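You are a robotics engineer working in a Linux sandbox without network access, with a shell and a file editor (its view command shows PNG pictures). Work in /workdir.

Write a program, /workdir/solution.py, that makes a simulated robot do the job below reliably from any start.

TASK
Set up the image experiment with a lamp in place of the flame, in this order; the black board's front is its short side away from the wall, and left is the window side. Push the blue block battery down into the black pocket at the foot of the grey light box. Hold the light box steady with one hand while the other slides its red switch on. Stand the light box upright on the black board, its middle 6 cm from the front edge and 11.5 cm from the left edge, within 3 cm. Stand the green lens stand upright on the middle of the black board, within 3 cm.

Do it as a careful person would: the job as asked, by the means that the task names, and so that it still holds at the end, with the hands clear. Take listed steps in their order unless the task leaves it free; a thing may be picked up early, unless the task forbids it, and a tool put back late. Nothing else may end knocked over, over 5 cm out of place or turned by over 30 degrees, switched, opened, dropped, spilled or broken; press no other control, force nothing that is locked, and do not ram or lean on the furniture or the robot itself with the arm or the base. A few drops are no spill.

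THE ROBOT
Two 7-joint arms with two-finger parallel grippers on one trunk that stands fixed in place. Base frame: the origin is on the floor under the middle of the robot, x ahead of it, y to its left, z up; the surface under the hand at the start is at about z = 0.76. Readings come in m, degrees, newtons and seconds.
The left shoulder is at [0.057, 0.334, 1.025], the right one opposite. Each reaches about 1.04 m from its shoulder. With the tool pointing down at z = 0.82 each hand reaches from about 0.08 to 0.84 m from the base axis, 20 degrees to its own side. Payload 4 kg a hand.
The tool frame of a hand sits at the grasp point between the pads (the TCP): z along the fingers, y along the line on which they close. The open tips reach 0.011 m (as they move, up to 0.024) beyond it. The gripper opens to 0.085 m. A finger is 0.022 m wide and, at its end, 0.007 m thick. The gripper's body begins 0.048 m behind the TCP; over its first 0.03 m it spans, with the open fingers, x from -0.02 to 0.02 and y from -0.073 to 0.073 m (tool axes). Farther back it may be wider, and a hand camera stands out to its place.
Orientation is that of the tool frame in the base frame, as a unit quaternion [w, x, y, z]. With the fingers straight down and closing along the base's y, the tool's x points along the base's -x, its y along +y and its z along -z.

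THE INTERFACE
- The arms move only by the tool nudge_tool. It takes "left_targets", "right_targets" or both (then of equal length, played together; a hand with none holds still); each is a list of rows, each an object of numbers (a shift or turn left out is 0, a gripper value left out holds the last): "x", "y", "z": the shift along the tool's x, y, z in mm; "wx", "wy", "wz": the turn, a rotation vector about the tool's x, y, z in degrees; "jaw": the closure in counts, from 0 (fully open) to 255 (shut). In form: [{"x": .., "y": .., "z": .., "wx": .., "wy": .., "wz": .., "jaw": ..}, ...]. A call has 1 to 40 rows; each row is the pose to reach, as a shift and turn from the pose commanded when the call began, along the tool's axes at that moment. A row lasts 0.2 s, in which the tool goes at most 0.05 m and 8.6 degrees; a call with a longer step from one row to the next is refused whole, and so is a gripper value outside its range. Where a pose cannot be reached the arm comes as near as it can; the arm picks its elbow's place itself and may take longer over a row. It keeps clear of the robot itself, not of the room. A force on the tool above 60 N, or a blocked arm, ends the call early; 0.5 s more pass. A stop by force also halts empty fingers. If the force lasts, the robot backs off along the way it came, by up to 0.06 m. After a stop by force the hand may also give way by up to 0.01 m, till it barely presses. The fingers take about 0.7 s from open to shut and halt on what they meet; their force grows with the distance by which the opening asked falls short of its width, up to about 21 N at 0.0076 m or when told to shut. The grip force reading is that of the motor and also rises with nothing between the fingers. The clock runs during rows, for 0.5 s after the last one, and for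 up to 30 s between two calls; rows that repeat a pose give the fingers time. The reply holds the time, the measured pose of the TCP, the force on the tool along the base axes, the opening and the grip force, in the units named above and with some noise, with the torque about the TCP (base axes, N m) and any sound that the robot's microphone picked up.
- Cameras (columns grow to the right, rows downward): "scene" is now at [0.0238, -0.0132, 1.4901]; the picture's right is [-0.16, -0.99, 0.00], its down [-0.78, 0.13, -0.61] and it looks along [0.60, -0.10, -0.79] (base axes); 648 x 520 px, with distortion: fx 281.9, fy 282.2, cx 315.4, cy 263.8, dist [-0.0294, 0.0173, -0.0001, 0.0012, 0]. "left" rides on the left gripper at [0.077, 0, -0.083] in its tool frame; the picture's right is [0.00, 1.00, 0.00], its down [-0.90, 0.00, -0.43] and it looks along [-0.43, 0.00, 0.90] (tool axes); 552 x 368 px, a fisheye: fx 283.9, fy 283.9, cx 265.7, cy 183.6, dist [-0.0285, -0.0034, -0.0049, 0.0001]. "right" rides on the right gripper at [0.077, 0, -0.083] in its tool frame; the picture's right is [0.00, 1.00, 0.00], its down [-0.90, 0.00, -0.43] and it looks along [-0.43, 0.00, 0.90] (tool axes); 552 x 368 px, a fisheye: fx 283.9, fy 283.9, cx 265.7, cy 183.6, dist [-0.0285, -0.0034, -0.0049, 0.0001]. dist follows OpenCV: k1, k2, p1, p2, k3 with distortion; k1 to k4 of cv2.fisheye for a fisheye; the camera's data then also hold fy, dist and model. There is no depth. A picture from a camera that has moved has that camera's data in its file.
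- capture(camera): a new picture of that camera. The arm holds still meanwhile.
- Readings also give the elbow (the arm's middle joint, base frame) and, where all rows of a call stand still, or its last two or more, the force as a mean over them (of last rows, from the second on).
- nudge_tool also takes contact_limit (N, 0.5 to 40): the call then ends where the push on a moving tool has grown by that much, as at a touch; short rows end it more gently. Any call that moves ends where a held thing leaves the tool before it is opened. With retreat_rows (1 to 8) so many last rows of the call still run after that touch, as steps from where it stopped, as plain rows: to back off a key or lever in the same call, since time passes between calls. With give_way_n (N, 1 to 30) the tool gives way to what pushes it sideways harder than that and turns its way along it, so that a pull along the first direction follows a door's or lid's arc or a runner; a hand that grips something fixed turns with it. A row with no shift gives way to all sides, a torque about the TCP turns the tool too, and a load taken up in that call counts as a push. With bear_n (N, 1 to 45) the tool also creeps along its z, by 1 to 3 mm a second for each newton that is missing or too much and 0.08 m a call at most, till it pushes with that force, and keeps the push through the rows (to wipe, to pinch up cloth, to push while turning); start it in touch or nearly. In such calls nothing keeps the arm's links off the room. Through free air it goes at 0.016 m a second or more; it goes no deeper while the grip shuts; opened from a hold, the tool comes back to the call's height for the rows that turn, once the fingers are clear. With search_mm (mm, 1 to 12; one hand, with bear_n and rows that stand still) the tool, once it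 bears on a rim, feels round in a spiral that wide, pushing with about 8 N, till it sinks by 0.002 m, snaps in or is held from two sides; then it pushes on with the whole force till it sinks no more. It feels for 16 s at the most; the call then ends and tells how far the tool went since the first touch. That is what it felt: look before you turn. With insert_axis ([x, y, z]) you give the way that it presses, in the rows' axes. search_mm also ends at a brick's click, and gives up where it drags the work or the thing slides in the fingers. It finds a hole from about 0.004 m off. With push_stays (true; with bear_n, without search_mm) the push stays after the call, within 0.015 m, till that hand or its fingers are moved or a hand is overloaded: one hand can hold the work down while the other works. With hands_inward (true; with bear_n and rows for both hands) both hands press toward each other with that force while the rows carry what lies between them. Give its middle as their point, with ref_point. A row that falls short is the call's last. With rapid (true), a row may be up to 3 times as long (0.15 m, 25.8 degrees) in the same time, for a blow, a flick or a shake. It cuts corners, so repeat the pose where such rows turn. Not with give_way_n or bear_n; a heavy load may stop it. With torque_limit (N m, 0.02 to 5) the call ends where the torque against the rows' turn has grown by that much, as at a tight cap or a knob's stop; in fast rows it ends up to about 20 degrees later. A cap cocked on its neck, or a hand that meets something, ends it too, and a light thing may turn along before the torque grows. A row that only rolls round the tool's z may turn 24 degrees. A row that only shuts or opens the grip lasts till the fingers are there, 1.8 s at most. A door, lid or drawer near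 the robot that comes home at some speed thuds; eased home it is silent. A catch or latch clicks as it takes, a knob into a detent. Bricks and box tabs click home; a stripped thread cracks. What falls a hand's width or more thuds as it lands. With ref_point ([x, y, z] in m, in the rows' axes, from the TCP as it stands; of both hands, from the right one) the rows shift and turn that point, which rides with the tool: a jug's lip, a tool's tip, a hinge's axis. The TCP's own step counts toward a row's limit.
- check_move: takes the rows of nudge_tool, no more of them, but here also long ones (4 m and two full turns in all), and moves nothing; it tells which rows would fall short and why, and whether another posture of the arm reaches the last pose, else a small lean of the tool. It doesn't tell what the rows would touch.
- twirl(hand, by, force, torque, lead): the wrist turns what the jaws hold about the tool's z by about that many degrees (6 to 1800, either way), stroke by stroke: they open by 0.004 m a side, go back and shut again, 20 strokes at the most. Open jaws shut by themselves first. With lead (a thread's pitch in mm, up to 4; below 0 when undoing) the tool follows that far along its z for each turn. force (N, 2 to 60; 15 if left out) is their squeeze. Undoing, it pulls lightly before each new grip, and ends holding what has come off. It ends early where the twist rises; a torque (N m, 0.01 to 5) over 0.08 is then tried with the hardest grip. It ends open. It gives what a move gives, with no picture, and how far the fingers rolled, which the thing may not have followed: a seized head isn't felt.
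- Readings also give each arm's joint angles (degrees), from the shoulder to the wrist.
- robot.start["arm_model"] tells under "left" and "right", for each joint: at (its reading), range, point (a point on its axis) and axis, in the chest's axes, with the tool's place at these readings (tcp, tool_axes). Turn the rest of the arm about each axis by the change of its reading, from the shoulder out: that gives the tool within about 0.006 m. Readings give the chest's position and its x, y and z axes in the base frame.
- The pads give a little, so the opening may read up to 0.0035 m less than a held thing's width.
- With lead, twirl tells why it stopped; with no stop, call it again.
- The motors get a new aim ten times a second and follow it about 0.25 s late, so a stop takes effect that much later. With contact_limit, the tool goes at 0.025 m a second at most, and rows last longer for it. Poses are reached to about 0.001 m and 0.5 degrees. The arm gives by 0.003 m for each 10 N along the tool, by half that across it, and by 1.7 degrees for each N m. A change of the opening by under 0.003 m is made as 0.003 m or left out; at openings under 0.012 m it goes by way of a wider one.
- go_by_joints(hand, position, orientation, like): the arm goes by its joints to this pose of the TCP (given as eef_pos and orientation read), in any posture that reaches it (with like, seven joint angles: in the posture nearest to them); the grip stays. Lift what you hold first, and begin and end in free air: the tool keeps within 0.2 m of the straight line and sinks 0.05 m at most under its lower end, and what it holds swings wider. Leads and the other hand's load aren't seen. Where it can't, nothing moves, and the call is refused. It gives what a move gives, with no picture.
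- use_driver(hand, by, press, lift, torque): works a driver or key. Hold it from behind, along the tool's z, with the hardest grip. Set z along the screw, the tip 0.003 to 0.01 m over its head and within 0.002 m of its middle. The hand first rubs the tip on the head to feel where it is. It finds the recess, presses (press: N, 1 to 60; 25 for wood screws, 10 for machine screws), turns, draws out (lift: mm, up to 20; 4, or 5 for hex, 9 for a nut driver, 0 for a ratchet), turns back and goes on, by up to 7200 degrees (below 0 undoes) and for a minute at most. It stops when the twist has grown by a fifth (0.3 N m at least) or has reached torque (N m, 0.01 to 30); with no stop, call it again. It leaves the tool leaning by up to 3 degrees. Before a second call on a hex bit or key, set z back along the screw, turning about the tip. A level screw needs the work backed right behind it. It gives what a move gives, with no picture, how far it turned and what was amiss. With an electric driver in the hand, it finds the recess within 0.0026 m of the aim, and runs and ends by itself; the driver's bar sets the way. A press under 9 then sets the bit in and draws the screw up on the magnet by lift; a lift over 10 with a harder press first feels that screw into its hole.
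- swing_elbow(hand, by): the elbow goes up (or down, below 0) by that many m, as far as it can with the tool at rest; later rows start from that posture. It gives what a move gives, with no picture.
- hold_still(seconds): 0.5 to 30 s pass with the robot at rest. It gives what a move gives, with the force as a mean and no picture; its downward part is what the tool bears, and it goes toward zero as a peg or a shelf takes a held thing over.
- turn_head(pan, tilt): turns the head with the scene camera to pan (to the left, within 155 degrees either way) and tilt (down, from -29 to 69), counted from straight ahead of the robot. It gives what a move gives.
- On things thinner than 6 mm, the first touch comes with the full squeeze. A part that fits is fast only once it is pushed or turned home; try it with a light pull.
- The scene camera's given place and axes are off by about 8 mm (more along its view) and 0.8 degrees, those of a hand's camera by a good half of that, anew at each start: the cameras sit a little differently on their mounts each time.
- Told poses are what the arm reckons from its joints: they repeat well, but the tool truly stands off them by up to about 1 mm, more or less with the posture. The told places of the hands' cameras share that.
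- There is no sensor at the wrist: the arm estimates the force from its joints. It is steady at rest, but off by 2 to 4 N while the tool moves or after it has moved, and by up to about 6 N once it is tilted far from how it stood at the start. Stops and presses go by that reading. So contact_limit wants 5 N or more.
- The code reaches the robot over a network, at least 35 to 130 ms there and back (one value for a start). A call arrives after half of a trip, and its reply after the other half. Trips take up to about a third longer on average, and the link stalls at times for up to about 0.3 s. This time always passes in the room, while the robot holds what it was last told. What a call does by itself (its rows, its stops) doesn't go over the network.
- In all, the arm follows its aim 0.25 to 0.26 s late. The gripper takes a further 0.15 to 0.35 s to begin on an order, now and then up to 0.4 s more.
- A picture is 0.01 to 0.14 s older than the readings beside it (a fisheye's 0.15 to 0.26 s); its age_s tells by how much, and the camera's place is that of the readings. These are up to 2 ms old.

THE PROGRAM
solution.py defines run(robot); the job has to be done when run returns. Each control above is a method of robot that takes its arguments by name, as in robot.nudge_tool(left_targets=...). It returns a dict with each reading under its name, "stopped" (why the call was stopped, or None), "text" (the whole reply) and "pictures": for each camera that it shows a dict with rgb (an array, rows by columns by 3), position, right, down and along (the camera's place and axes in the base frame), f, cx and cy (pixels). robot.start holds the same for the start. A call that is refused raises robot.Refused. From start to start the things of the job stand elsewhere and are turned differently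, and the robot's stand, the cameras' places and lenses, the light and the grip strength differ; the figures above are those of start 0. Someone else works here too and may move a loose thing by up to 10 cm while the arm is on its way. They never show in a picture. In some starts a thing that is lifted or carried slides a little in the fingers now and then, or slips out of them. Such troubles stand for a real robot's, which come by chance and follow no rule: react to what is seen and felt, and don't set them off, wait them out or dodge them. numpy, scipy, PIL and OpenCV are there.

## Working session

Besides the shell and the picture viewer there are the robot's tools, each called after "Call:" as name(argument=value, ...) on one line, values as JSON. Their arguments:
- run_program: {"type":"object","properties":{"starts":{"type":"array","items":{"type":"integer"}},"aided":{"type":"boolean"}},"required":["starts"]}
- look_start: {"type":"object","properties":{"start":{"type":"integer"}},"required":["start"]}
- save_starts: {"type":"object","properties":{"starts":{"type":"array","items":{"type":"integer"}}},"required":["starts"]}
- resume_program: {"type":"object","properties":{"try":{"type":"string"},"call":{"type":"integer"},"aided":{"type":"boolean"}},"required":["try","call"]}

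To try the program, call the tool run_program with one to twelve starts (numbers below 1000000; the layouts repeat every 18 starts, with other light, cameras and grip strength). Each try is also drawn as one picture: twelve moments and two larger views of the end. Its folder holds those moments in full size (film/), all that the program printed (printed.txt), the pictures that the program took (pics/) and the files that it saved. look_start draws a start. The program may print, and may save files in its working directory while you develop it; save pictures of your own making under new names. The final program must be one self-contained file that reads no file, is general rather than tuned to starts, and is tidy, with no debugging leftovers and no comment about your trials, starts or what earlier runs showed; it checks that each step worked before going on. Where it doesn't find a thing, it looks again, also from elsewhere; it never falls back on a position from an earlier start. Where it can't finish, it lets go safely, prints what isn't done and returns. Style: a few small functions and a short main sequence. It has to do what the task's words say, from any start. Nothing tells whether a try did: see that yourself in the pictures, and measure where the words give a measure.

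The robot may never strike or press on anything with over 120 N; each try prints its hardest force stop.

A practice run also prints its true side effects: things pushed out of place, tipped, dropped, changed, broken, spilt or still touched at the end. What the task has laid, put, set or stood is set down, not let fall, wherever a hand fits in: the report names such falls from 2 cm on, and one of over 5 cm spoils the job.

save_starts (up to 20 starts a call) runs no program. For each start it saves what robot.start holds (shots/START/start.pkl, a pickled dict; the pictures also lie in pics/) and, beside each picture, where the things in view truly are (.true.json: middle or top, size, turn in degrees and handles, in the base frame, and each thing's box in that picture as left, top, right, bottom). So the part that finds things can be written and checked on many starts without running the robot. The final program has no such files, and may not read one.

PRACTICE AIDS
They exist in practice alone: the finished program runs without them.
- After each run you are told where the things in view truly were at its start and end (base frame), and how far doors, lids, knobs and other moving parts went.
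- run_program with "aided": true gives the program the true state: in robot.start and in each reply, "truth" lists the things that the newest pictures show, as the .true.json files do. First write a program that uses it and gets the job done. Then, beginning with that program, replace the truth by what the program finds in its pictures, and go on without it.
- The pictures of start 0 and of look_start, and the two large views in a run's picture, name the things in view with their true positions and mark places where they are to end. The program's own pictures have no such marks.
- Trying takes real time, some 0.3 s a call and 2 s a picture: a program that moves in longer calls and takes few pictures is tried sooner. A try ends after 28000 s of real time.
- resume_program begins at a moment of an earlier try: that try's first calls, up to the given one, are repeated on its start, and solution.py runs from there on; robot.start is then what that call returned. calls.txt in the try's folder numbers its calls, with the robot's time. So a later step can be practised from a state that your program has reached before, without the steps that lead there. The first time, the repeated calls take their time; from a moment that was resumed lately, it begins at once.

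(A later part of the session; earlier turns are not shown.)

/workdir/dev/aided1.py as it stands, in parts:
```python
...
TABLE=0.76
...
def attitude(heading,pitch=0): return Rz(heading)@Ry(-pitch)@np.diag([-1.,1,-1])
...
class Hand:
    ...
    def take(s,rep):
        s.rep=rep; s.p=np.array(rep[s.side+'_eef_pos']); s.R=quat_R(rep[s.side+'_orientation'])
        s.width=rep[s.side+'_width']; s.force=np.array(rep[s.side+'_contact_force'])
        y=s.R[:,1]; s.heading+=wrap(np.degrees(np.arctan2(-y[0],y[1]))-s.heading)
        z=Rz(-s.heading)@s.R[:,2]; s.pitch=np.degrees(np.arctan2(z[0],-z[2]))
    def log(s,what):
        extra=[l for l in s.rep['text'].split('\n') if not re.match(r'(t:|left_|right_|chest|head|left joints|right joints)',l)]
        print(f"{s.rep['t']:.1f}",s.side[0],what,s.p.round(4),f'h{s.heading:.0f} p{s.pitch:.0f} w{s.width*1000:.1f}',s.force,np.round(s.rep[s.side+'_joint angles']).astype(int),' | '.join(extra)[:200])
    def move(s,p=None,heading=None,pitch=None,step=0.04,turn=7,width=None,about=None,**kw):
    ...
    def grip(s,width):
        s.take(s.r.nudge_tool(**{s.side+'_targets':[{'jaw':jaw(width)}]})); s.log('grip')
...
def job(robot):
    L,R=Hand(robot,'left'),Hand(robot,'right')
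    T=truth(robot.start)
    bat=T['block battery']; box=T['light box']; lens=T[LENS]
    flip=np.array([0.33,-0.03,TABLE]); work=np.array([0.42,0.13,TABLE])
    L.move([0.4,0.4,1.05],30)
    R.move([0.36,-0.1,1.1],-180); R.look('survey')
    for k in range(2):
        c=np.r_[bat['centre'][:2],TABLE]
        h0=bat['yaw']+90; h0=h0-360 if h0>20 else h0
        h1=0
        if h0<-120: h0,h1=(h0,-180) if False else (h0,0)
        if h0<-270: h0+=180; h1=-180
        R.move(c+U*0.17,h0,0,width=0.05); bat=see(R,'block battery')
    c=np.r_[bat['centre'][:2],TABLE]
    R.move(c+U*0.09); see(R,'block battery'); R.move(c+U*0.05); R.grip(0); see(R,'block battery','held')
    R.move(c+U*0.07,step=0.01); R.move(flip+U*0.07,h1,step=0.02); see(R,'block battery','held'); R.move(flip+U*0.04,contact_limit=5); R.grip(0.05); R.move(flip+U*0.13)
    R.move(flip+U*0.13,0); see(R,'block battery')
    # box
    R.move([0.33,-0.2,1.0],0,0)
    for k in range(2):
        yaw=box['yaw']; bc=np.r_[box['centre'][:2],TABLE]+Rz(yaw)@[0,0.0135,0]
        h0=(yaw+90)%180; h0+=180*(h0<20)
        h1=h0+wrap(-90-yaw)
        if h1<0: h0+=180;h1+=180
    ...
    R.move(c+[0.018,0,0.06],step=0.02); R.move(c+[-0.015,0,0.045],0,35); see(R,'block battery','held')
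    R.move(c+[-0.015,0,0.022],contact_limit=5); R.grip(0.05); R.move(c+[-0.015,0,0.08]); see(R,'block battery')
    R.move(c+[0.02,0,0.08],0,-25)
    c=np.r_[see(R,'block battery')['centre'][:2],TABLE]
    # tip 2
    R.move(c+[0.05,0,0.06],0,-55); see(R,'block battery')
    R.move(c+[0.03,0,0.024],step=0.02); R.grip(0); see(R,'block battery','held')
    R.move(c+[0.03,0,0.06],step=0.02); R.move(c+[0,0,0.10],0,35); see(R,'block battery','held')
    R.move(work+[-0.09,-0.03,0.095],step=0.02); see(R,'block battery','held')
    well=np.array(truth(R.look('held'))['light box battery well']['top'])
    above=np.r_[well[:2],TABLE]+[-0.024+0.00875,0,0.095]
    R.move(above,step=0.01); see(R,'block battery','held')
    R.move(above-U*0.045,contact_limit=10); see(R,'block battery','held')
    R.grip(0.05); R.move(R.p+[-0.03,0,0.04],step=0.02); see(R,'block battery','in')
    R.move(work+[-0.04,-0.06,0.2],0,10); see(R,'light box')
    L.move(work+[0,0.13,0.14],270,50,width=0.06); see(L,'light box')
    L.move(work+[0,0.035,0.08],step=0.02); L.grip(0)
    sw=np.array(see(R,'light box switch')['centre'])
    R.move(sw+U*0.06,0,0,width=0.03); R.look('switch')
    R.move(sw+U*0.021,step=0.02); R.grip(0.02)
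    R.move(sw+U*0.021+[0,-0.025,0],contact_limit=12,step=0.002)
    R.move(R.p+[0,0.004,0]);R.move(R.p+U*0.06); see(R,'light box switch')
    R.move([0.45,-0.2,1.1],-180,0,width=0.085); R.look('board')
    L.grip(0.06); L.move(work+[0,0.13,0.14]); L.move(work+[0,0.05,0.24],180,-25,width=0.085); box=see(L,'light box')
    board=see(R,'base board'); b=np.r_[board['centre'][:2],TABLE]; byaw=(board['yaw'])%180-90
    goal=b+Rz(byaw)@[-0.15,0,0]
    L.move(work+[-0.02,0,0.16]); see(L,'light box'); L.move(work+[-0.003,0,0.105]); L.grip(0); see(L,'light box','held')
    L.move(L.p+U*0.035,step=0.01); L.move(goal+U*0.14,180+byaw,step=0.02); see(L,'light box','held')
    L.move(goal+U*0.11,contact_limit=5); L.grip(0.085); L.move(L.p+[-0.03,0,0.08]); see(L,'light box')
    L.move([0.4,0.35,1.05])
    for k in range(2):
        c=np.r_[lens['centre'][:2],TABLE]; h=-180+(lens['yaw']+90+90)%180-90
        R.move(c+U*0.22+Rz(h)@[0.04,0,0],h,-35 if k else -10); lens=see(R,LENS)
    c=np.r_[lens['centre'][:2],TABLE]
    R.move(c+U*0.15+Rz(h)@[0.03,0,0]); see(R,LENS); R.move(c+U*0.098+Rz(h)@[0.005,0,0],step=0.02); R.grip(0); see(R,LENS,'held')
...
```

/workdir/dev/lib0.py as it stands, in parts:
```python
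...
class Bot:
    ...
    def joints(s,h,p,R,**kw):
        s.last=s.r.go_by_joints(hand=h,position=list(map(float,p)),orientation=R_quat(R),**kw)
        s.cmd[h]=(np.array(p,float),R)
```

Call:
run_program(starts=[0,1,3], aided=true)

```text
start 0: the program ran to its end; ended at 177 s after 139 calls; force stops 0; side effects: lens stand tipped; picture: runs/006_start0/film.png
truly, at the start (base frame, m): block battery middle [0.405, -0.011, 0.784], turned -63.0 degrees; light box battery well top [0.456, 0.191, 0.764], turned -120.0 degrees; light box middle [0.469, 0.183, 0.818], turned -120.0 degrees; light box switch middle [0.487, 0.182, 0.882], slid to 0.0 (shut 0.0, open 0.016); base board middle [0.742, -0.001, 0.768], turned 92.0 degrees; medium-focus convex lens stand middle [0.492, -0.167, 0.82], turned 137.0 degrees; concave lens stand middle [0.67, -0.2, 0.82], turned -90.0 degrees
truly, at the end (base frame, m): block battery middle [0.566, -0.009, 0.804], turned -88.0 degrees; light box battery well top [0.567, -0.008, 0.78], turned -88.0 degrees; light box middle [0.582, -0.008, 0.833], turned -88.0 degrees; light box switch middle [0.599, -0.015, 0.897], slid to 0.016 (shut 0.0, open 0.016); base board middle [0.742, -0.001, 0.768], turned 92.0 degrees; medium-focus convex lens stand middle [0.799, -0.112, 0.796], turned -62.0 degrees; concave lens stand middle [0.67, -0.2, 0.82], turned -90.0 degrees; candle middle [0.63, 0.44, 0.804], turned -70.0 degrees; lighter trigger middle [0.488, 0.616, 0.77], slid to -0.0 (shut 0.0, open 0.008); gas lighter middle [0.493, 0.601, 0.77], turned -90.0 degrees; candle snuffer middle [0.579, 0.614, 0.774], turned -86.0 degrees
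truly, parts that move: light box switch slides from 0 (shut) to 16 (open) mm: 0 at the start, 0 to 16 on the way, 16 at the end; lighter trigger slides from 0 (shut) to 8 (open) mm: -0 at the start, -0 to -0 on the way, -0 at the end; lens slit turns from 55 (shut) to 0 (open) degrees: 55 at the start, 55 to 55 on the way, 55 at the end
 0.8801] h182 p-25 w60.0 [0.7 1.7 1.7] [ 34  41  -9  85  36  41 -68] stopped in row 1 (left hand): the force on the tool changed by as much as was asked; the commanded pose now lies on the row's line, as far along as the tool got
147.4 l grip [ 0.5926 -0.0063  0.8802] h182 p-25 w85.2 [0.5 1.7 1.9] [ 34  41  -9  85  36  41 -68] 
148.8 l move err 0.9 [ 0.5618 -0.0059  0.96  ] h182 p-25 w85.2 [-0.6  0.9  0.3] [ 35  33 -12  84  32  50 -64] 
   see light box ([0.582, -0.008, 0.833], -88.0, 0)
151.7 l move err 1.4 [0.4013 0.3504 1.0501] h182 p-25 w85.2 [1.2 0.6 0.1] [  2 -12   6 121   0  45   1] 
153.8 r move err 0.6 [ 0.4648 -0.1968  0.9801] h-133 p-10 w85.2 [-0.5  0.6  0.7] [  5  15 -12 103  -3  54  33] 
   see medium-focus convex lens stand ([0.492, -0.167, 0.82], 137.0, 0)
155.6 r move err 0.3 [ 0.465  -0.1963  0.9802] h-133 p-35 w85.2 [ 0.2  0.3 -0.3] [-26   8 -30 124 -44  29  80] 
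   see medium-focus convex lens stand ([0.492, -0.167, 0.82], 137.0, 0)
156.8 r move err 0.6 [ 0.4711 -0.1886  0.9099] h-133 p-35 w85.2 [ 0.7 -1.   0.7] [-30  22 -40 130 -57  11  96] 
   see medium-focus convex lens stand ([0.492, -0.167, 0.82], 137.0, 0)
158.9 r move err 1.0 [ 0.4887 -0.1703  0.8571] h-133 p-35 w85.2 [ 0.   0.3 -0.3] [-32  39 -53 130 -56  -9  99] 
160.8 r grip [ 0.4882 -0.1705  0.8577] h-133 p-35 w57.6 [0.6 0.9 2.1] [-32  38 -52 130 -57  -8  99] 
   see medium-focus convex lens stand ([0.492, -0.167, 0.82], 137.0, 0)
163.5 r move err 0.7 [ 0.4878 -0.1707  1.0172] h-133 p-35 w57.6 [ 0.5  1.  -0.8] [-11   7 -18 117 -37  34  67] 
167.3 r move err 1.6 [ 7.3650e-01 -8.0000e-04  1.0157e+00] h-178 p-35 w57.6 [ 0.9  0.  -0.3] [ 42  44  21  59   2  48 -30] 
   see medium-focus convex lens stand ([0.742, -0.001, 0.978], 93.0, 0)
169.0 r move err 30.7 [ 7.362e-01 -5.000e-04  9.264e-01] h-178 p-35 w15.6 [1.1 1.1 1.6] [ 44  48  23  68   0  35 -31] stopped in row 5 (right hand): the held thing left the tool; the commanded pose is now the measured one
171.2 r move err 0.4 [ 7.361e-01 -6.000e-04  8.868e-01] h-178 p-35 w0.0 [0.4 0.9 1. ] [ 44  51  23  70   0  30 -32] 
172.9 r grip [ 7.361e-01 -7.000e-04  8.868e-01] h-178 p-35 w85.2 [0.4 0.9 1. ] [ 44  51  23  70   0  30 -32] 
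174.7 r move err 1.3 [ 6.971e-01 -9.000e-04  9.460e-01] h-178 p-35 w85.2 [-0.1  0.7  0.2] [ 48  43  25  75   2  34 -33] 
   see medium-focus convex lens stand ([0.799, -0.112, 0.796], -62.0, 104)
176.8 r move err 0.9 [ 0.5494 -0.15    1.0993] h-180 p-20 w85.2 [ 1.2  2.  -0.7] [ 41  15  22  83   1  64 -21]

start 1: the program ran to its end; ended at 166 s after 138 calls; force stops 0; side effects: lens stand tipped; light box was let fall 3 cm into its place; picture: runs/006_start1/film.png
truly, at the start (base frame, m): block battery middle [0.466, 0.035, 0.784], turned 146.0 degrees; light box battery well top [0.552, 0.207, 0.764], turned -100.0 degrees; light box middle [0.567, 0.204, 0.818], turned -100.0 degrees; light box switch middle [0.584, 0.209, 0.882], slid to 0.0 (shut 0.0, open 0.016); base board middle [0.813, -0.044, 0.768], turned -92.0 degrees; medium-focus convex lens stand middle [0.55, -0.25, 0.82], turned -90.0 degrees
truly, at the end (base frame, m): block battery middle [0.545, 0.03, 0.789], turned -90.0 degrees; light box battery well top [0.546, 0.03, 0.764], turned -89.0 degrees; light box middle [0.561, 0.031, 0.818], turned -89.0 degrees; light box switch middle [0.577, 0.023, 0.882], slid to 0.016 (shut 0.0, open 0.016); base board middle [0.813, -0.044, 0.768], turned -92.0 degrees; medium-focus convex lens stand middle [0.495, -0.16, 0.774], turned -153.0 degrees; concave lens stand middle [0.72, -0.25, 0.82], turned -90.0 degrees; lighter trigger middle [0.538, 0.566, 0.77], slid to -0.0 (shut 0.0, open 0.008); candle middle [0.68, 0.39, 0.804], turned -70.0 degrees; gas lighter middle [0.543, 0.551, 0.77], turned -90.0 degrees; candle snuffer middle [0.629, 0.564, 0.774], turned -86.0 degrees
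truly, parts that move: light box switch slides from 0 (shut) to 16 (open) mm: 0 at the start, 0 to 16 on the way, 16 at the end; lighter trigger slides from 0 (shut) to 8 (open) mm: -0 at the start, -0 to -0 on the way, -0 at the end; lens slit turns from 55 (shut) to 0 (open) degrees: 55 at the start, 55 to 55 on the way, 55 at the end
ght box ([0.55, 0.034, 0.853], -90.0, 0)
138.3 l move err 126.6 [0.5634 0.0331 0.9002] h179 p-25 w60.0 [-0.5  0.6  0.9] [176 -67  91  97  92  87 -92] left hand out of reach, approached as far as the arm can: row 1 (row 1: joint 1 at its end (1 is at the shoulder); short by 0.03 m and 0.0 degrees)
139.6 l grip [0.5635 0.033  0.9006] h179 p-25 w85.1 [-0.4  1.   3.3] [175 -67  91  97  92  87 -92] 
140.8 l move err 0.8 [0.5331 0.0325 0.981 ] h179 p-25 w85.1 [-0.9 -0.2  1. ] [175 -56  89  95  81  88 -90] 
   see light box ([0.561, 0.031, 0.818], -89.0, 0)
143.2 l move err 0.5 [0.3995 0.35   1.0498] h179 p-25 w85.1 [ 1.1 -0.2  1. ] [116 -59  42 122  61 100 -74] 
144.6 r move err 0.9 [ 0.5096 -0.2492  0.9798] h-180 p-10 w84.7 [0.1 1.6 2.3] [  0  18 -15  99   8  54 -18] 
   see medium-focus convex lens stand ([0.55, -0.25, 0.82], -90.0, 0)
146.1 r move err 0.8 [ 0.5097 -0.2497  0.9793] h-180 p-35 w84.7 [-0.1  0.7  1.5] [ 12   7  -5 125  37  17 -49] 
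   see medium-focus convex lens stand ([0.55, -0.25, 0.82], -90.0, 0)
147.5 r move err 0.5 [ 0.5204 -0.2502  0.9102] h-180 p-35 w84.7 [1.9 2.4 1.7] [ 42  18  32 131  57  -2 -71] 
   see medium-focus convex lens stand ([0.55, -0.25, 0.82], -90.0, 0)
148.7 r move err 0.6 [ 0.5448 -0.2506  0.8579] h-180 p-35 w84.7 [1.6 1.3 2.4] [ 46  32  43 130  49 -17 -67] 
150.6 r grip [ 0.5448 -0.2505  0.8581] h-180 p-35 w57.8 [2.1 1.6 1.6] [ 46  32  43 131  49 -17 -67] 
   see medium-focus convex lens stand ([0.55, -0.251, 0.82], -90.0, 0)
152.9 r move err 21.9 [ 0.5443 -0.2502  0.9962] h-180 p-35 w0.0 [ 1.5 -0.1  3.5] [  0  10 -17 118  33  22 -43] stopped in row 8 (right hand): the held thing left the tool; the commanded pose is now the measured one
157.0 r move err 0.9 [ 0.8075 -0.0442  0.9955] h-182 p-35 w0.0 [1.2 2.3 1.4] [ 22  52 -16  45  36  56 -43] 
   see medium-focus convex lens stand ([0.495, -0.16, 0.774], -153.0, 100)
158.8 r move err 1.9 [ 0.809  -0.0435  0.8764] h-182 p-35 w0.0 [0.4 1.  3. ] [ 23  58 -10  56  39  41 -52] 
161.0 r move err 0.7 [ 0.8091 -0.0441  0.8367] h-182 p-35 w0.0 [2.6 2.  1. ] [ 23  60  -9  58  42  37 -56] 
162.5 r grip [ 0.809  -0.0442  0.8363] h-182 p-35 w85.1 [2.4 1.9 1. ] [ 23  60  -9  58  42  37 -56] 
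163.6 r move err 0.7 [ 0.7684 -0.0445  0.8966] h-182 p-35 w85.1 [-0.5  2.2  2.1] [ 24  51  -9  66  41  38 -58] 
   see medium-focus convex lens stand ([0.495, -0.16, 0.774], -153.0, 100)
165.9 r move err 0.5 [ 0.5504 -0.1498  1.1003] h-180 p-20 w85.1 [ 0.5 -0.4  1.2] [  8  17 -23  81  18  66 -34]

start 3: the program ran to its end; ended at 178 s after 140 calls; force stops 0; side effects: none; picture: runs/006_start3/film.png
truly, at the start (base frame, m): block battery middle [0.438, 0.127, 0.784], turned -28.0 degrees; light box battery well top [0.546, 0.204, 0.764], turned -79.0 degrees; light box middle [0.561, 0.207, 0.818], turned -79.0 degrees; light box switch middle [0.576, 0.218, 0.882], slid to 0.0 (shut 0.0, open 0.016); base board middle [0.789, -0.062, 0.768], turned 93.0 degrees; medium-focus convex lens stand middle [0.55, -0.25, 0.82], turned -90.0 degrees
truly, at the end (base frame, m): block battery middle [0.613, -0.071, 0.804], turned -88.0 degrees; light box battery well top [0.613, -0.07, 0.78], turned -87.0 degrees; light box middle [0.628, -0.07, 0.833], turned -87.0 degrees; light box switch middle [0.645, -0.077, 0.897], slid to 0.016 (shut 0.0, open 0.016); base board middle [0.789, -0.062, 0.768], turned 93.0 degrees; medium-focus convex lens stand middle [0.788, -0.061, 0.835], turned -87.0 degrees; concave lens stand middle [0.72, -0.25, 0.82], turned -90.0 degrees; lighter trigger middle [0.538, 0.566, 0.77], slid to -0.0 (shut 0.0, open 0.008); candle middle [0.68, 0.39, 0.804], turned -70.0 degrees; gas lighter middle [0.543, 0.551, 0.77], turned -90.0 degrees; candle snuffer middle [0.629, 0.564, 0.774], turned -86.0 degrees
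truly, parts that move: light box switch slides from 0 (shut) to 16 (open) mm: 0 at the start, 0 to 16 on the way, 16 at the end; lighter trigger slides from 0 (shut) to 8 (open) mm: -0 at the start, -0 to -0 on the way, -0 at the end; lens slit turns from 55 (shut) to 0 (open) degrees: 55 at the start, 55 to 55 on the way, 55 at the end
-25 w60.1 [0.8 1.  0.2] [ 44  50   4  66  19  48 -55] stopped in row 1 (left hand): the force on the tool changed by as much as was asked; the commanded pose now lies on the row's line, as far along as the tool got
149.1 l grip [ 0.6391 -0.0699  0.8792] h183 p-25 w85.3 [2.3 0.6 0.1] [ 44  50   4  66  19  48 -56] 
150.3 l move err 0.7 [ 0.6088 -0.0705  0.9589] h183 p-25 w85.3 [ 1.2  0.  -1.8] [ 46  42   4  66  18  56 -54] 
   see light box ([0.628, -0.07, 0.833], -87.0, 0)
153.5 l move err 1.2 [0.4003 0.3504 1.0511] h183 p-25 w85.3 [ 2.8 -0.3 -0.4] [ 21 -13  19 122   8  46  -8] 
155.0 r move err 1.2 [ 0.5095 -0.2509  0.9794] h-180 p-10 w85.3 [-0.3 -1.  -0.4] [ -8  20 -26  99  13  55 -22] 
   see medium-focus convex lens stand ([0.55, -0.25, 0.82], -90.0, 0)
156.7 r move err 0.3 [ 0.5102 -0.2502  0.98  ] h-180 p-35 w85.3 [ 1.   0.  -2.2] [  3   7 -15 125  41  18 -53] 
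   see medium-focus convex lens stand ([0.55, -0.25, 0.82], -90.0, 0)
159.1 r move err 0.8 [ 0.5206 -0.2505  0.9098] h-180 p-35 w85.3 [ 0.7 -0.4 -0.8] [ 45  19  36 131  66  -4 -80] 
   see medium-focus convex lens stand ([0.55, -0.25, 0.82], -90.0, 0)
160.5 r move err 0.5 [ 0.5452 -0.2497  0.8583] h-180 p-35 w85.3 [-1.1 -1.  -0.1] [ 50  34  49 131  56 -20 -74] 
162.4 r grip [ 0.5451 -0.2496  0.8585] h-180 p-35 w57.6 [-1.  -0.9 -0.1] [ 50  34  49 131  56 -20 -74] 
   see medium-focus convex lens stand ([0.55, -0.25, 0.82], -90.0, 0)
165.1 r move err 0.9 [ 0.5448 -0.2504  1.0183] h-180 p-35 w57.6 [ 0.2  0.5 -2.6] [ -8   9 -26 115  30  26 -40] 
169.0 r move err 0.8 [ 0.7838 -0.0612  1.0181] h-177 p-36 w57.6 [-0.8  0.1 -2.1] [ 16  46 -24  55  40  52 -42] 
   see medium-focus convex lens stand ([0.789, -0.061, 0.98], -87.0, 0)
170.9 r move err 0.9 [ 0.7835 -0.0618  0.8975] h-177 p-35 w57.6 [-0.6 -0.1 -1.5] [ 17  52 -18  66  47  38 -53] 
172.9 r move err 16.0 [ 0.7833 -0.061   0.8735] h-177 p-36 w57.6 [-1.6  0.3 -0.6] [ 18  53 -16  68  48  34 -55] stopped in row 2 (right hand): the force on the tool changed by as much as was asked; the commanded pose now lies on the row's line, as far along as the tool got
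174.3 r grip [ 0.7834 -0.061   0.8735] h-177 p-35 w85.3 [-1.5  0.1 -1. ] [ 18  53 -16  68  48  34 -55] 
175.4 r move err 1.0 [ 0.7434 -0.0618  0.9329] h-177 p-36 w85.3 [-0.2 -0.6 -1.3] [ 18  45 -18  74  46  37 -55] 
   see medium-focus convex lens stand ([0.788, -0.061, 0.835], -87.0, 0)
177.5 r move err 2.0 [ 0.5502 -0.1496  1.1019] h-180 p-20 w85.3 [ 0.2 -0.3 -0.4] [  2  18 -32  80  22  68 -37]
```

```bash
cd /workdir; cat > dev/inhand.py <<'E'
import pickle,sys,glob,numpy as np
for f in sorted(glob.glob('runs/00[3-6]_start*/log.pkl')):
    L=pickle.load(open(f,'rb')); out=[]; prev=None
    for i,l in enumerate(L):
        if l['tag']!='held': prev=None; continue
        T={t['name']:t for t in l['truth']}
        n='block battery' if l['width']<0.03 else ('light box' if l['side']=='left' else 'medium-focus convex lens stand')
        if n not in T: continue
        loc=l['R'].T@(np.array(T[n]['centre'])-l['p'])*1000
        if prev is None: prev=loc; out.append('| '+n[:7])
        else: out.append(str((loc-prev).round().astype(int)))
    print(f[5:15],' '.join(out))
E
python dev/inhand.py; python - <<'E'
import pickle
d=pickle.load(open('shots/0/start.pkl','rb'))
print(d['arm_model']['right'])
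E
ls runs/006_start0/pics/*.png | tail -5; ls runs/006_start1/pics/*.png | tail -5
```

```text
005_start1 | block b [ 0  0 14] | light b [ 9  1 21] | block b [0 0 0] | block b [0 0 1] [0 0 1] [0 0 1] [-1 -1  0] [0 0 0] | light b [0 0 0] | medium- [ 0 -1  0]
005_start2 | block b [-2  3 21] | light b [0 0 0] | medium- [-58  -1  87] | block b [-1  1  0] [-1  1 -1] [-1  1 -1] [-1  1  0] [0 0 0] | light b [ 1  0 -1] | medium- [ 0 -1  0]
005_start3 | block b [-1  0 -1] | light b [0 1 0] | block b [0 0 0] | block b [0 1 0] [-1  1  0] [-1  1  0] [-1  0  1] [-1  0  0] | light b [ 0 -1  0] | medium- [0 1 0]
005_start4 | block b [0 1 3] | light b [10  0 22] | block b [ 0  0 -1] | block b [0 1 1] [-1  0  1] [-1  0  1] [-1  0  0] [-1  0  0] | light b [0 0 0] | medium- [ 1 -1 -1]
006_start0 | block b [ 1 -1  0] | light b [-1  1  0] | block b [-1  0  1] | block b [0 0 0] [-1  1  0] [-1  1  0] [-1  0  0] [-1  0  0] | light b [0 0 0] | medium- [0 0 0]
006_start1 | block b [ 1  1 -1] | light b [ 0 -1  0] | block b [ 0  0 -1] | block b [-2  0  1] [-1  0  1] [-2  0  0] [-1  0  1] [-1  0  1] | light b [-1 -1  0] | medium- [-318  -66  -17]
006_start3 | block b [0 0 0] | light b [0 0 0] | block b [1 0 0] | block b [ 0 -1  1] [0 0 1] [0 0 1] [-1  0  1] [0 0 1] | light b [ 0 -1  1] | medium- [0 0 0]
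{'at': [2.79, 18.4, -34.93, 75.47, 10.39, 89.31, 143.6], 'range': [[-175.0, 175.0], [-126.0, 126.0], [-175.0, 175.0], [2.0, 145.0], [-175.0, 175.0], [-117.0, 117.0], [-175.0, 175.0]], 'point': [[0.06, -0.33, -0.1284], [0.0603, -0.3354, 0.0], [0.1269, -0.3385, 0.1996], [0.1895, -0.3302, 0.4004], [0.3534, -0.2013, 0.399], [0.4385, -0.1382, 0.3977], [0.4383, -0.1381, 0.2302]], 'axis': [[0.0, 0.0, 1.0], [-0.0487, 0.9988, 0.0], [-0.3152, -0.0154, -0.9489], [-0.5827, 0.7924, 0.1807], [-0.8042, -0.5942, 0.0123], [-0.5942, 0.8043, 0.0004], [0.0005, -0.0002, 1.0]], 'slides': [False, False, False, False, False, False, False], 'tcp': [0.4382, -0.138, 0.0882], 'tool_axes': [[-1.0, -0.001, 0.0005], [-0.001, 1.0, 0.0002], [-0.0005, 0.0002, -1.0]]}
runs/006_start0/pics/150_right.png
runs/006_start0/pics/154_right.png
runs/006_start0/pics/157_right.png
runs/006_start0/pics/163_right.png
runs/006_start0/pics/165_right.png
runs/006_start1/pics/147_right.png
runs/006_start1/pics/150_right.png
runs/006_start1/pics/154_right.png
runs/006_start1/pics/159_right.png
runs/006_start1/pics/162_right.png
```

```bash
cd /workdir; cat > dev/mkexp.py <<'E'
src=open('dev/aided1.py').read()
src=src.replace("    flip=np.array([0.33,-0.03,TABLE])","    mode={405:'none',466:'reverse',438:'up'}[round(bat['centre'][0]*1000)]; print('MODE',mode)\n    flip=np.array([0.33,-0.03,TABLE])")
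src=src.replace("        if h0<-270: h0+=180; h1=-180\n","        if h0<-270: h0+=180; h1=-180\n        if mode=='reverse': h1=-180-h1\n")
src=src.replace("R.move(c+U*0.05); R.grip(0)","R.move(c+U*0.035); R.grip(0)").replace("R.move(c+U*0.07,step=0.01); R.move(flip+U*0.07,h1,step=0.02)","R.move(c+U*0.047,step=0.01); R.move(flip+U*0.047,h1,step=0.02)").replace("R.move(flip+U*0.04,contact_limit=5)","R.move(flip+U*0.03,contact_limit=5)")
a=src.index("    # tip 1"); b=src.index("    R.move(work+[-0.09,-0.03,0.095]"); c=src.index("    R.move(work+[-0.04,-0.06,0.2],0,10)"); e=src.index("    L.move(work+[-0.02,0,0.16])")
ind=lambda t:''.join('    '+l+'\n' for l in t.splitlines())
new=src[:a]+"    if mode=='reverse':\n"+ind(src[a:b])+"""    if mode=='up':
        c=flip+[-0.001,0,0]
        R.move(c+[-0.01525,0,0.12],0,35); R.move(c+[-0.01525,0,0.055],step=0.02); R.grip(0); R.move(c+[-0.01525,0,0.095],step=0.02)
    if mode!='none':
"""+ind(src[b:c])+"""    def joints(H,p,h,pitch):
        sg=1 if H.side=='left' else -1
        az=np.degrees(np.arctan2(p[1]-sg*0.334,p[0]-0.057)); q=Rot.from_matrix(attitude(h,pitch)).as_quat()
        import time; t0=time.time()
        rep=robot.go_by_joints(hand=H.side,position=list(map(float,p)),orientation=[float(q[3]),*map(float,q[:3])],like=[float(v) for v in (-sg*az,20,0,90,0,60,180-sg*(h-az))])
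        H.heading=h; H.take(rep); H.log('joints %.1fs'%(time.time()-t0))
    R.move(R.p+U*0.15,0,0); joints(R,[0.35,-0.1,1.0],0,0); joints(L,[0.42,0.26,1.0],270,35)
"""+src[c:e]+"""    for rows in ([{'z':50}],[{'x':-900}],[{'wz':170},{'wz':-100}],[{'z':30},{'wy':100},{'y':400}]):
        rep=robot.check_move(right_targets=rows); print({k:v for k,v in rep.items() if k not in('pictures','truth')})
"""
open('solution.py','w').write(new)
E
python dev/mkexp.py && python -m py_compile solution.py && grep -c mode solution.py; grep -n "^1[23][0-9].* l " runs/006_start1/printed.txt | cut -c1-130
```

```text
5
96:123.2 l grip [0.4197 0.1652 0.8397] h270 p50 w60.4 [-1.4 -0.2  1.7] [ 21  50  47 123 -78  87 -10] 
97:124.3 l move err 0.6 [0.4194 0.2599 0.8999] h270 p50 w60.4 [-0.8  0.9  1.8] [ 10  44  53 117 -63  94 -11] 
98:128.8 l move err 1.1 [0.4209 0.18   1.0006] h180 p-25 w85.1 [0.4 1.4 1.5] [132   3 106 122  13  37 -36] 
101:130.8 l move err 0.9 [0.3999 0.1298 0.9191] h180 p-25 w85.1 [-0.2  0.3  2.7] [172 -18 122 129  60  39 -95] 
103:131.8 l move err 0.3 [0.4168 0.1302 0.8649] h180 p-25 w85.1 [-0.1  1.5  2.7] [ 176  -32  122  131   81   44 -113] 
104:133.6 l grip [0.417  0.1303 0.865 ] h180 p-25 w60.0 [-0.6  1.6  1.6] [ 175  -32  122  131   81   44 -113] 
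106:135.1 l move err 0.7 [0.4166 0.1309 0.8999] h180 p-25 w60.0 [-1.4  0.8  0.1] [ 168  -29  112  129   72   47 -105] 
107:137.5 l move err 125.5 [0.5604 0.0333 0.9004] h179 p-25 w60.0 [1.2 0.9 1.4] [175 -67  91  97  92  87 -93] left hand out of rea
109:138.3 l move err 126.6 [0.5634 0.0331 0.9002] h179 p-25 w60.0 [-0.5  0.6  0.9] [176 -67  91  97  92  87 -92] left hand out of 
110:139.6 l grip [0.5635 0.033  0.9006] h179 p-25 w85.1 [-0.4  1.   3.3] [175 -67  91  97  92  87 -92] 
```

Call:
run_program(starts=[0,1,3], aided=true)

```text
start 0: the program ran to its end; ended at 106 s after 80 calls; force stops 0; side effects: none; picture: runs/007_start0/film.png
truly, at the start (base frame, m): block battery middle [0.405, -0.011, 0.784], turned -63.0 degrees; light box battery well top [0.456, 0.191, 0.764], turned -120.0 degrees; light box middle [0.469, 0.183, 0.818], turned -120.0 degrees; light box switch middle [0.487, 0.182, 0.882], slid to 0.0 (shut 0.0, open 0.016); base board middle [0.742, -0.001, 0.768], turned 92.0 degrees; medium-focus convex lens stand middle [0.492, -0.167, 0.82], turned 137.0 degrees; concave lens stand middle [0.67, -0.2, 0.82], turned -90.0 degrees
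truly, at the end (base frame, m): block battery middle [0.331, -0.03, 0.784], turned -90.0 degrees; light box battery well top [0.393, 0.129, 0.764], turned -90.0 degrees; light box middle [0.408, 0.128, 0.818], turned -90.0 degrees; light box switch middle [0.424, 0.12, 0.882], slid to 0.016 (shut 0.0, open 0.016); base board middle [0.742, -0.001, 0.768], turned 92.0 degrees; medium-focus convex lens stand middle [0.492, -0.167, 0.82], turned 137.0 degrees; concave lens stand middle [0.67, -0.2, 0.82], turned -90.0 degrees; candle middle [0.63, 0.44, 0.804], turned -70.0 degrees
truly, parts that move: light box switch slides from 0 (shut) to 16 (open) mm: 0 at the start, 0 to 16 on the way, 16 at the end; lighter trigger slides from 0 (shut) to 8 (open) mm: -0 at the start, -0 to -0 on the way, -0 at the end; lens slit turns from 55 (shut) to 0 (open) degrees: 55 at the start, 55 to 55 on the way, 55 at the end
l joints 1.2s [0.4201 0.2598 1.0001] h270 p35 w85.2 [ 2.8  2.3 -2. ] [-24  16  -9 108 -34  70 -59] 
75.5 r move err 1.6 [0.3816 0.07   0.9599] h-0 p10 w50.4 [-0.5  0.9  0.5] [ 50  28  -8  87  14  61 116] 
   see light box ([0.405, 0.129, 0.818], -90.0, 0)
76.9 l move err 1.1 [0.4191 0.2595 0.8997] h270 p50 w60.4 [3.6 2.7 0. ] [-32  35 -10 115 -45  63 -34] 
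   see light box ([0.405, 0.129, 0.818], -90.0, 0)
78.9 l move err 1.1 [0.4206 0.1658 0.8395] h270 p50 w60.4 [ 2.4  3.1 -1.1] [-24  43 -18 122 -59  45 -27] 
80.3 l grip [0.4211 0.1658 0.8397] h270 p50 w30.0 [ 2.4  3.3 -1.7] [-24  43 -18 122 -59  45 -27] 
   see light box switch ([0.424, 0.136, 0.882], None, None)
82.4 r move err 1.3 [0.4228 0.1365 0.9423] h0 p0 w30.4 [0.2 0.7 0.4] [ 46  44 -12  62   8  75 123] 
83.6 r move err 0.7 [0.4238 0.1363 0.9024] h0 p-0 w30.4 [-0.4  1.9 -0.2] [ 46  46 -12  65   9  70 123] 
84.8 r grip [0.4237 0.1362 0.9025] h0 p-0 w20.4 [-0.4  1.8  0. ] [ 46  46 -12  65   9  70 123] 
88.1 r move err 2.3 [0.4236 0.113  0.9041] h0 p0 w21.6 [-0.5  5.3 -0.4] [ 44  43 -12  70   9  67 124] heard: click
88.9 r move err 1.9 [0.4242 0.1152 0.9041] h0 p-0 w20.8 [-0.2  1.8 -0.2] [ 44  44 -12  70   9  68 123] 
90.7 r move err 2.8 [0.4238 0.1141 0.9616] h0 p0 w20.4 [-0.4  1.7  1.1] [ 45  40 -11  64   8  76 125] 
   see light box switch ([0.424, 0.119, 0.882], None, None)
98.1 r move err 1.1 [ 0.4497 -0.1997  1.101 ] h-180 p0 w85.2 [0.8 1.6 1.3] [ 40  14  28  82  -7  86 -12] 
99.7 l grip [0.4204 0.1661 0.8401] h270 p50 w60.4 [ 2.2  0.8 -1.8] [-24  43 -18 122 -59  45 -27] 
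101.0 l move err 0.2 [0.42   0.2601 0.8998] h270 p50 w60.4 [ 2.4  2.7 -1.6] [-33  35 -11 115 -45  62 -34] 
105.1 l move err 0.7 [0.4194 0.1796 0.9998] h180 p-25 w85.2 [-0.1  2.9 -0.5] [ 15   1 -18 120  22  39 -48] 
   see light box ([0.408, 0.128, 0.818], -90.0, 0)
   see base board ([0.742, -0.001, 0.768], 92.0, 0)
{'stopped': None, 'text': 'every row is in reach', 'every row is in reach': ''}
{'stopped': None, 'text': 'every row is in reach', 'every row is in reach': ''}
{'stopped': None, 'text': 'every row is in reach', 'every row is in reach': ''}
{'stopped': None, 'text': 'right hand would fall short: row 2, 3 (row 2: joint 4 at its end (1 is at the shoulder); short by 0.009 m and 30.0 degrees; another posture of the arm reaches the last pose)', 'right hand would fall short': 'row 2, 3 (row 2: joint 4 at its end (1 is at the shoulder); short by 0.009 m and 30.0 degrees; another posture of the arm reaches the last pose)'}

start 1: the program ran to its end; ended at 142 s after 114 calls; force stops 0; side effects: none; picture: runs/007_start1/film.png
truly, at the start (base frame, m): block battery middle [0.466, 0.035, 0.784], turned 146.0 degrees; light box battery well top [0.552, 0.207, 0.764], turned -100.0 degrees; light box middle [0.567, 0.204, 0.818], turned -100.0 degrees; light box switch middle [0.584, 0.209, 0.882], slid to 0.0 (shut 0.0, open 0.016); base board middle [0.813, -0.044, 0.768], turned -92.0 degrees; medium-focus convex lens stand middle [0.55, -0.25, 0.82], turned -90.0 degrees
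truly, at the end (base frame, m): block battery middle [0.348, 0.032, 0.784], turned 90.0 degrees; light box battery well top [0.392, 0.128, 0.764], turned -89.0 degrees; light box middle [0.407, 0.128, 0.818], turned -89.0 degrees; light box switch middle [0.423, 0.121, 0.882], slid to 0.016 (shut 0.0, open 0.016); base board middle [0.813, -0.044, 0.768], turned -92.0 degrees; medium-focus convex lens stand middle [0.55, -0.25, 0.82], turned -90.0 degrees; candle middle [0.68, 0.39, 0.804], turned -70.0 degrees; concave lens stand middle [0.72, -0.25, 0.82], turned -90.0 degrees
truly, parts that move: light box switch slides from 0 (shut) to 16 (open) mm: 0 at the start, 0 to 16 on the way, 16 at the end; lighter trigger slides from 0 (shut) to 8 (open) mm: -0 at the start, -0 to -0 on the way, -0 at the end
2607 1.0002] h270 p35 w85.1 [ 0.3  2.1 -0.5] [-24  16  -8 108 -33  70 -59] 
113.5 r move err 1.4 [0.3813 0.0695 0.9599] h-0 p10 w49.8 [-0.8  1.2  0.1] [ 50  28  -9  87  14  60 115] 
   see light box ([0.408, 0.129, 0.818], -88.0, 0)
114.7 l move err 1.3 [0.4203 0.2587 0.8999] h270 p50 w60.0 [-0.3 -0.1  2.3] [-32  36 -10 115 -46  63 -33] 
   see light box ([0.408, 0.129, 0.818], -88.0, 0)
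116.5 l move err 0.9 [0.4195 0.165  0.8392] h270 p50 w60.0 [-0.8  3.2  3.9] [-24  44 -18 122 -59  45 -26] 
118.4 l grip [0.4197 0.1657 0.8396] h270 p50 w30.4 [-1.   2.6  2.9] [-24  43 -18 122 -59  45 -26] 
   see light box switch ([0.423, 0.137, 0.882], None, None)
119.6 r move err 0.5 [0.4225 0.1372 0.942 ] h-0 p0 w29.6 [-1.2  0.9  1.8] [ 47  44 -12  61   8  76 123] 
121.3 r move err 1.1 [0.4225 0.1379 0.9034] h-0 p0 w29.6 [ 0.  -0.6  1.8] [ 47  46 -12  65   9  70 122] 
122.5 r grip [0.4224 0.1379 0.9033] h-0 p0 w19.8 [ 0.  -0.6  1.8] [ 47  46 -12  65   9  70 122] 
125.6 r move err 2.8 [0.4226 0.1148 0.9029] h0 p0 w20.5 [ 0.   6.  -0.3] [ 44  43 -12  71   9  67 123] heard: click
126.4 r move err 1.8 [0.4231 0.1171 0.9031] h0 p-0 w20.1 [-0.7  2.6 -1.2] [ 44  44 -12  69   9  68 123] 
127.5 r move err 0.9 [0.4231 0.1163 0.9635] h0 p-0 w19.8 [-0.5  1.1  0.3] [ 45  41 -11  63   8  77 124] 
   see light box switch ([0.423, 0.121, 0.882], None, None)
133.8 r move err 1.4 [ 0.4496 -0.1989  1.1007] h-180 p0 w85.1 [-0.5 -0.3  0.5] [ 41  14  30  82  -7  86 -11] 
135.1 l grip [0.4194 0.1655 0.8398] h270 p50 w60.4 [-0.3  1.3  0.9] [-24  43 -18 122 -59  45 -26] 
136.9 l move err 1.2 [0.4209 0.2594 0.8995] h270 p50 w60.4 [-0.1  0.9  1.1] [-32  36 -10 115 -45  63 -34] 
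141.7 l move err 1.1 [0.4189 0.1803 0.9999] h180 p-25 w85.1 [-0.4 -0.4  1.6] [ 16   1 -18 120  23  39 -49] 
   see light box ([0.407, 0.128, 0.818], -89.0, 0)
   see base board ([0.813, -0.044, 0.768], -92.0, 0)
{'stopped': None, 'text': 'every row is in reach', 'every row is in reach': ''}
{'stopped': None, 'text': 'every row is in reach', 'every row is in reach': ''}
{'stopped': None, 'text': 'every row is in reach', 'every row is in reach': ''}
{'stopped': None, 'text': 'right hand would fall short: row 2, 3 (row 2: joint 4 at its end (1 is at the shoulder); short by 0.009 m and 30.0 degrees; another posture of the arm reaches the last pose)', 'right hand would fall short': 'row 2, 3 (row 2: joint 4 at its end (1 is at the shoulder); short by 0.009 m and 30.0 degrees; another posture of the arm reaches the last pose)'}

start 3: the program ran to its end; ended at 123 s after 95 calls; force stops 0; side effects: none; picture: runs/007_start3/film.png
truly, at the start (base frame, m): block battery middle [0.438, 0.127, 0.784], turned -28.0 degrees; light box battery well top [0.546, 0.204, 0.764], turned -79.0 degrees; light box middle [0.561, 0.207, 0.818], turned -79.0 degrees; light box switch middle [0.576, 0.218, 0.882], slid to 0.0 (shut 0.0, open 0.016); base board middle [0.789, -0.062, 0.768], turned 93.0 degrees; medium-focus convex lens stand middle [0.55, -0.25, 0.82], turned -90.0 degrees
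truly, at the end (base frame, m): block battery middle [0.393, 0.132, 0.789], turned -90.0 degrees; light box battery well top [0.392, 0.131, 0.764], turned -90.0 degrees; light box middle [0.407, 0.131, 0.818], turned -90.0 degrees; light box switch middle [0.423, 0.123, 0.882], slid to 0.016 (shut 0.0, open 0.016); base board middle [0.789, -0.062, 0.768], turned 93.0 degrees; medium-focus convex lens stand middle [0.55, -0.25, 0.82], turned -90.0 degrees; candle middle [0.68, 0.39, 0.804], turned -70.0 degrees; concave lens stand middle [0.72, -0.25, 0.82], turned -90.0 degrees
truly, parts that move: light box switch slides from 0 (shut) to 16 (open) mm: 0 at the start, 0 to 16 on the way, 16 at the end; lighter trigger slides from 0 (shut) to 8 (open) mm: -0 at the start, -0 to -0 on the way, -0 at the end
ts 1.4s [0.4199 0.26   0.9999] h270 p35 w85.3 [ 4.2  0.7 -0.2] [-24  16  -9 108 -33  70 -59] 
94.9 r move err 1.4 [0.381  0.0693 0.9594] h-0 p10 w50.4 [-1.1  0.  -0.7] [ 51  28  -8  87  14  61 115] 
   see light box ([0.408, 0.131, 0.818], -91.0, 0)
96.1 l move err 0.5 [0.4196 0.2599 0.8997] h270 p50 w60.5 [1.2 0.9 0. ] [-32  36 -10 115 -45  63 -34] 
   see light box ([0.408, 0.131, 0.818], -91.0, 0)
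98.1 l move err 0.7 [0.42   0.1651 0.8407] h270 p50 w60.5 [1.7 0.1 0.9] [-25  43 -18 122 -59  44 -27] 
100.0 l grip [0.4201 0.1653 0.8408] h270 p50 w29.9 [2.3 0.4 1.5] [-25  43 -18 122 -59  44 -27] 
   see light box switch ([0.423, 0.139, 0.882], None, None)
102.0 r move err 1.2 [0.423  0.1402 0.9418] h-0 p0 w29.5 [-1.  -1.3 -0.1] [ 47  44 -11  61   8  76 123] 
103.1 r move err 0.4 [0.4229 0.1386 0.9031] h-0 p0 w29.5 [-0.9 -0.1 -0.6] [ 47  46 -12  65   9  70 122] 
104.3 r grip [0.4228 0.1385 0.9031] h-0 p0 w19.4 [-1.   0.  -0.7] [ 47  46 -12  65   9  70 122] 
107.5 r move err 2.3 [0.4225 0.1162 0.9032] h-0 p0 w20.9 [ 0.2  5.9 -0.8] [ 44  43 -12  70   9  67 123] heard: click
108.2 r move err 1.8 [0.4229 0.1184 0.9032] h-0 p0 w20.2 [-0.2  2.  -1.3] [ 45  44 -12  69   9  68 123] 
109.2 r move err 0.9 [0.423  0.1179 0.9625] h-0 p0 w19.4 [-1.1  0.2 -1.5] [ 46  41 -11  63   7  77 124] 
   see light box switch ([0.423, 0.123, 0.882], None, None)
115.7 r move err 1.1 [ 0.4502 -0.1993  1.1008] h-180 p0 w85.3 [0.  0.7 0. ] [ 41  14  31  82  -7  86 -11] 
116.9 l grip [0.4201 0.1655 0.8407] h270 p50 w60.5 [1.  0.7 1.4] [-25  43 -18 122 -59  44 -27] 
118.3 l move err 0.3 [0.4202 0.26   0.8998] h270 p50 w60.5 [ 0.3  2.3 -0.4] [-33  36 -11 115 -45  62 -34] 
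122.2 l move err 0.9 [0.4194 0.1793 0.9999] h180 p-25 w85.3 [ 1.5  0.7 -0.2] [ 15   1 -18 120  23  39 -49] 
   see light box ([0.407, 0.131, 0.818], -90.0, 0)
   see base board ([0.789, -0.062, 0.768], 93.0, 0)
{'stopped': None, 'text': 'every row is in reach', 'every row is in reach': ''}
{'stopped': None, 'text': 'every row is in reach', 'every row is in reach': ''}
{'stopped': None, 'text': 'every row is in reach', 'every row is in reach': ''}
{'stopped': None, 'text': 'right hand would fall short: row 2, 3 (row 2: joint 4 at its end (1 is at the shoulder); short by 0.009 m and 30.0 degrees; another posture of the arm reaches the last pose)', 'right hand would fall short': 'row 2, 3 (row 2: joint 4 at its end (1 is at the shoulder); short by 0.009 m and 30.0 degrees; another posture of the arm reaches the last pose)'}
```

```bash
cd /workdir; grep -n -i "stopped\|held\|see block" runs/007_start1/printed.txt | cut -c1-200; python - <<'E'
import pickle,numpy as np
from PIL import Image
ims=[]
for s in (0,1,3):
    L=pickle.load(open(f'runs/007_start{s}/log.pkl','rb'))
    l=[l for l in L if l['side']=='left'][-1]
    ims.append(l['pic']['rgb'][40:300,140:400])
Image.fromarray(np.hstack(ims)).resize((1560,520),Image.LANCZOS).save('/tmp/a.png')
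E
```

```text
5:   see block battery ([0.466, 0.035, 0.784], 146.0, 0)
7:   see block battery ([0.466, 0.035, 0.784], 146.0, 0)
9:   see block battery ([0.466, 0.035, 0.784], 146.0, 0)
12:   see block battery ([0.466, 0.035, 0.784], 146.0, 0)
15:   see block battery ([0.332, -0.03, 0.796], 91.0, 0)
16:21.1 r move err 4.9 [ 0.3304 -0.0299  0.7949] h-180 p0 w26.2 [-1.  -0.1  2.1] [ 51  34   5 114  -6  32 -42] stopped in row 1 (right hand): the force on the tool changed by as much as was asked; the
20:   see block battery ([0.331, -0.03, 0.784], 90.0, 0)
34:46.8 l move err 10.5 [0.4205 0.1303 0.8655] h180 p-0 w60.0 [-1.7  0.7  3.1] [ 67  36  57 110 -38  55   8] stopped in row 1 (left hand): the force on the tool changed by as much as was asked; the co
50:   see block battery ([0.331, -0.03, 0.784], 90.0, 0)
52:   see block battery ([0.331, -0.03, 0.784], 90.0, 0)
55:   see block battery ([0.331, -0.03, 0.784], 89.0, 1)
58:   see block battery ([0.332, -0.03, 0.788], 90.0, 90)
59:78.9 r move err 4.9 [ 0.3161 -0.0303  0.7869] h-0 p35 w27.0 [1.5 0.9 1.6] [ 87  40  16 133  92  24  14] stopped in row 1 (right hand): the force on the tool changed by as much as was asked; the com
62:   see block battery ([0.332, -0.03, 0.769], 90.0, 90)
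64:   see block battery ([0.332, -0.03, 0.769], 90.0, 90)
66:   see block battery ([0.332, -0.03, 0.769], 90.0, 90)
69:   see block battery ([0.332, -0.03, 0.769], 90.0, 90)
72:   see block battery ([0.347, -0.03, 0.83], 90.0, 180)
73:94.2 r move err 27.4 [0.3319 0.0727 0.8558] h0 p35 w0.0 [-0.2  1.8  0.2] [ 80  35   5 112  55  39  58] stopped in row 6 (right hand): the held thing left the tool; the commanded pose is now the mea
74:   see block battery ([0.348, 0.032, 0.784], 90.0, 180)
76:   see block battery ([0.348, 0.032, 0.784], 90.0, 180)
77:99.3 r move err 5.9 [0.3767 0.1304 0.8158] h0 p35 w0.0 [1.7 2.3 4.5] [ 76  44   4 100  55  38  62] stopped in row 2 (right hand): the force on the tool changed by as much as was asked; the commande
78:   see block battery ([0.348, 0.032, 0.784], 90.0, 180)
81:   see block battery ([0.348, 0.032, 0.784], 90.0, 180)
105:{'stopped': None, 'text': 'every row is in reach', 'every row is in reach': ''}
106:{'stopped': None, 'text': 'every row is in reach', 'every row is in reach': ''}
107:{'stopped': None, 'text': 'every row is in reach', 'every row is in reach': ''}
108:{'stopped': None, 'text': 'right hand would fall short: row 2, 3 (row 2: joint 4 at its end (1 is at the shoulder); short by 0.009 m and 30.0 degrees; another posture of the arm reaches the last p
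```

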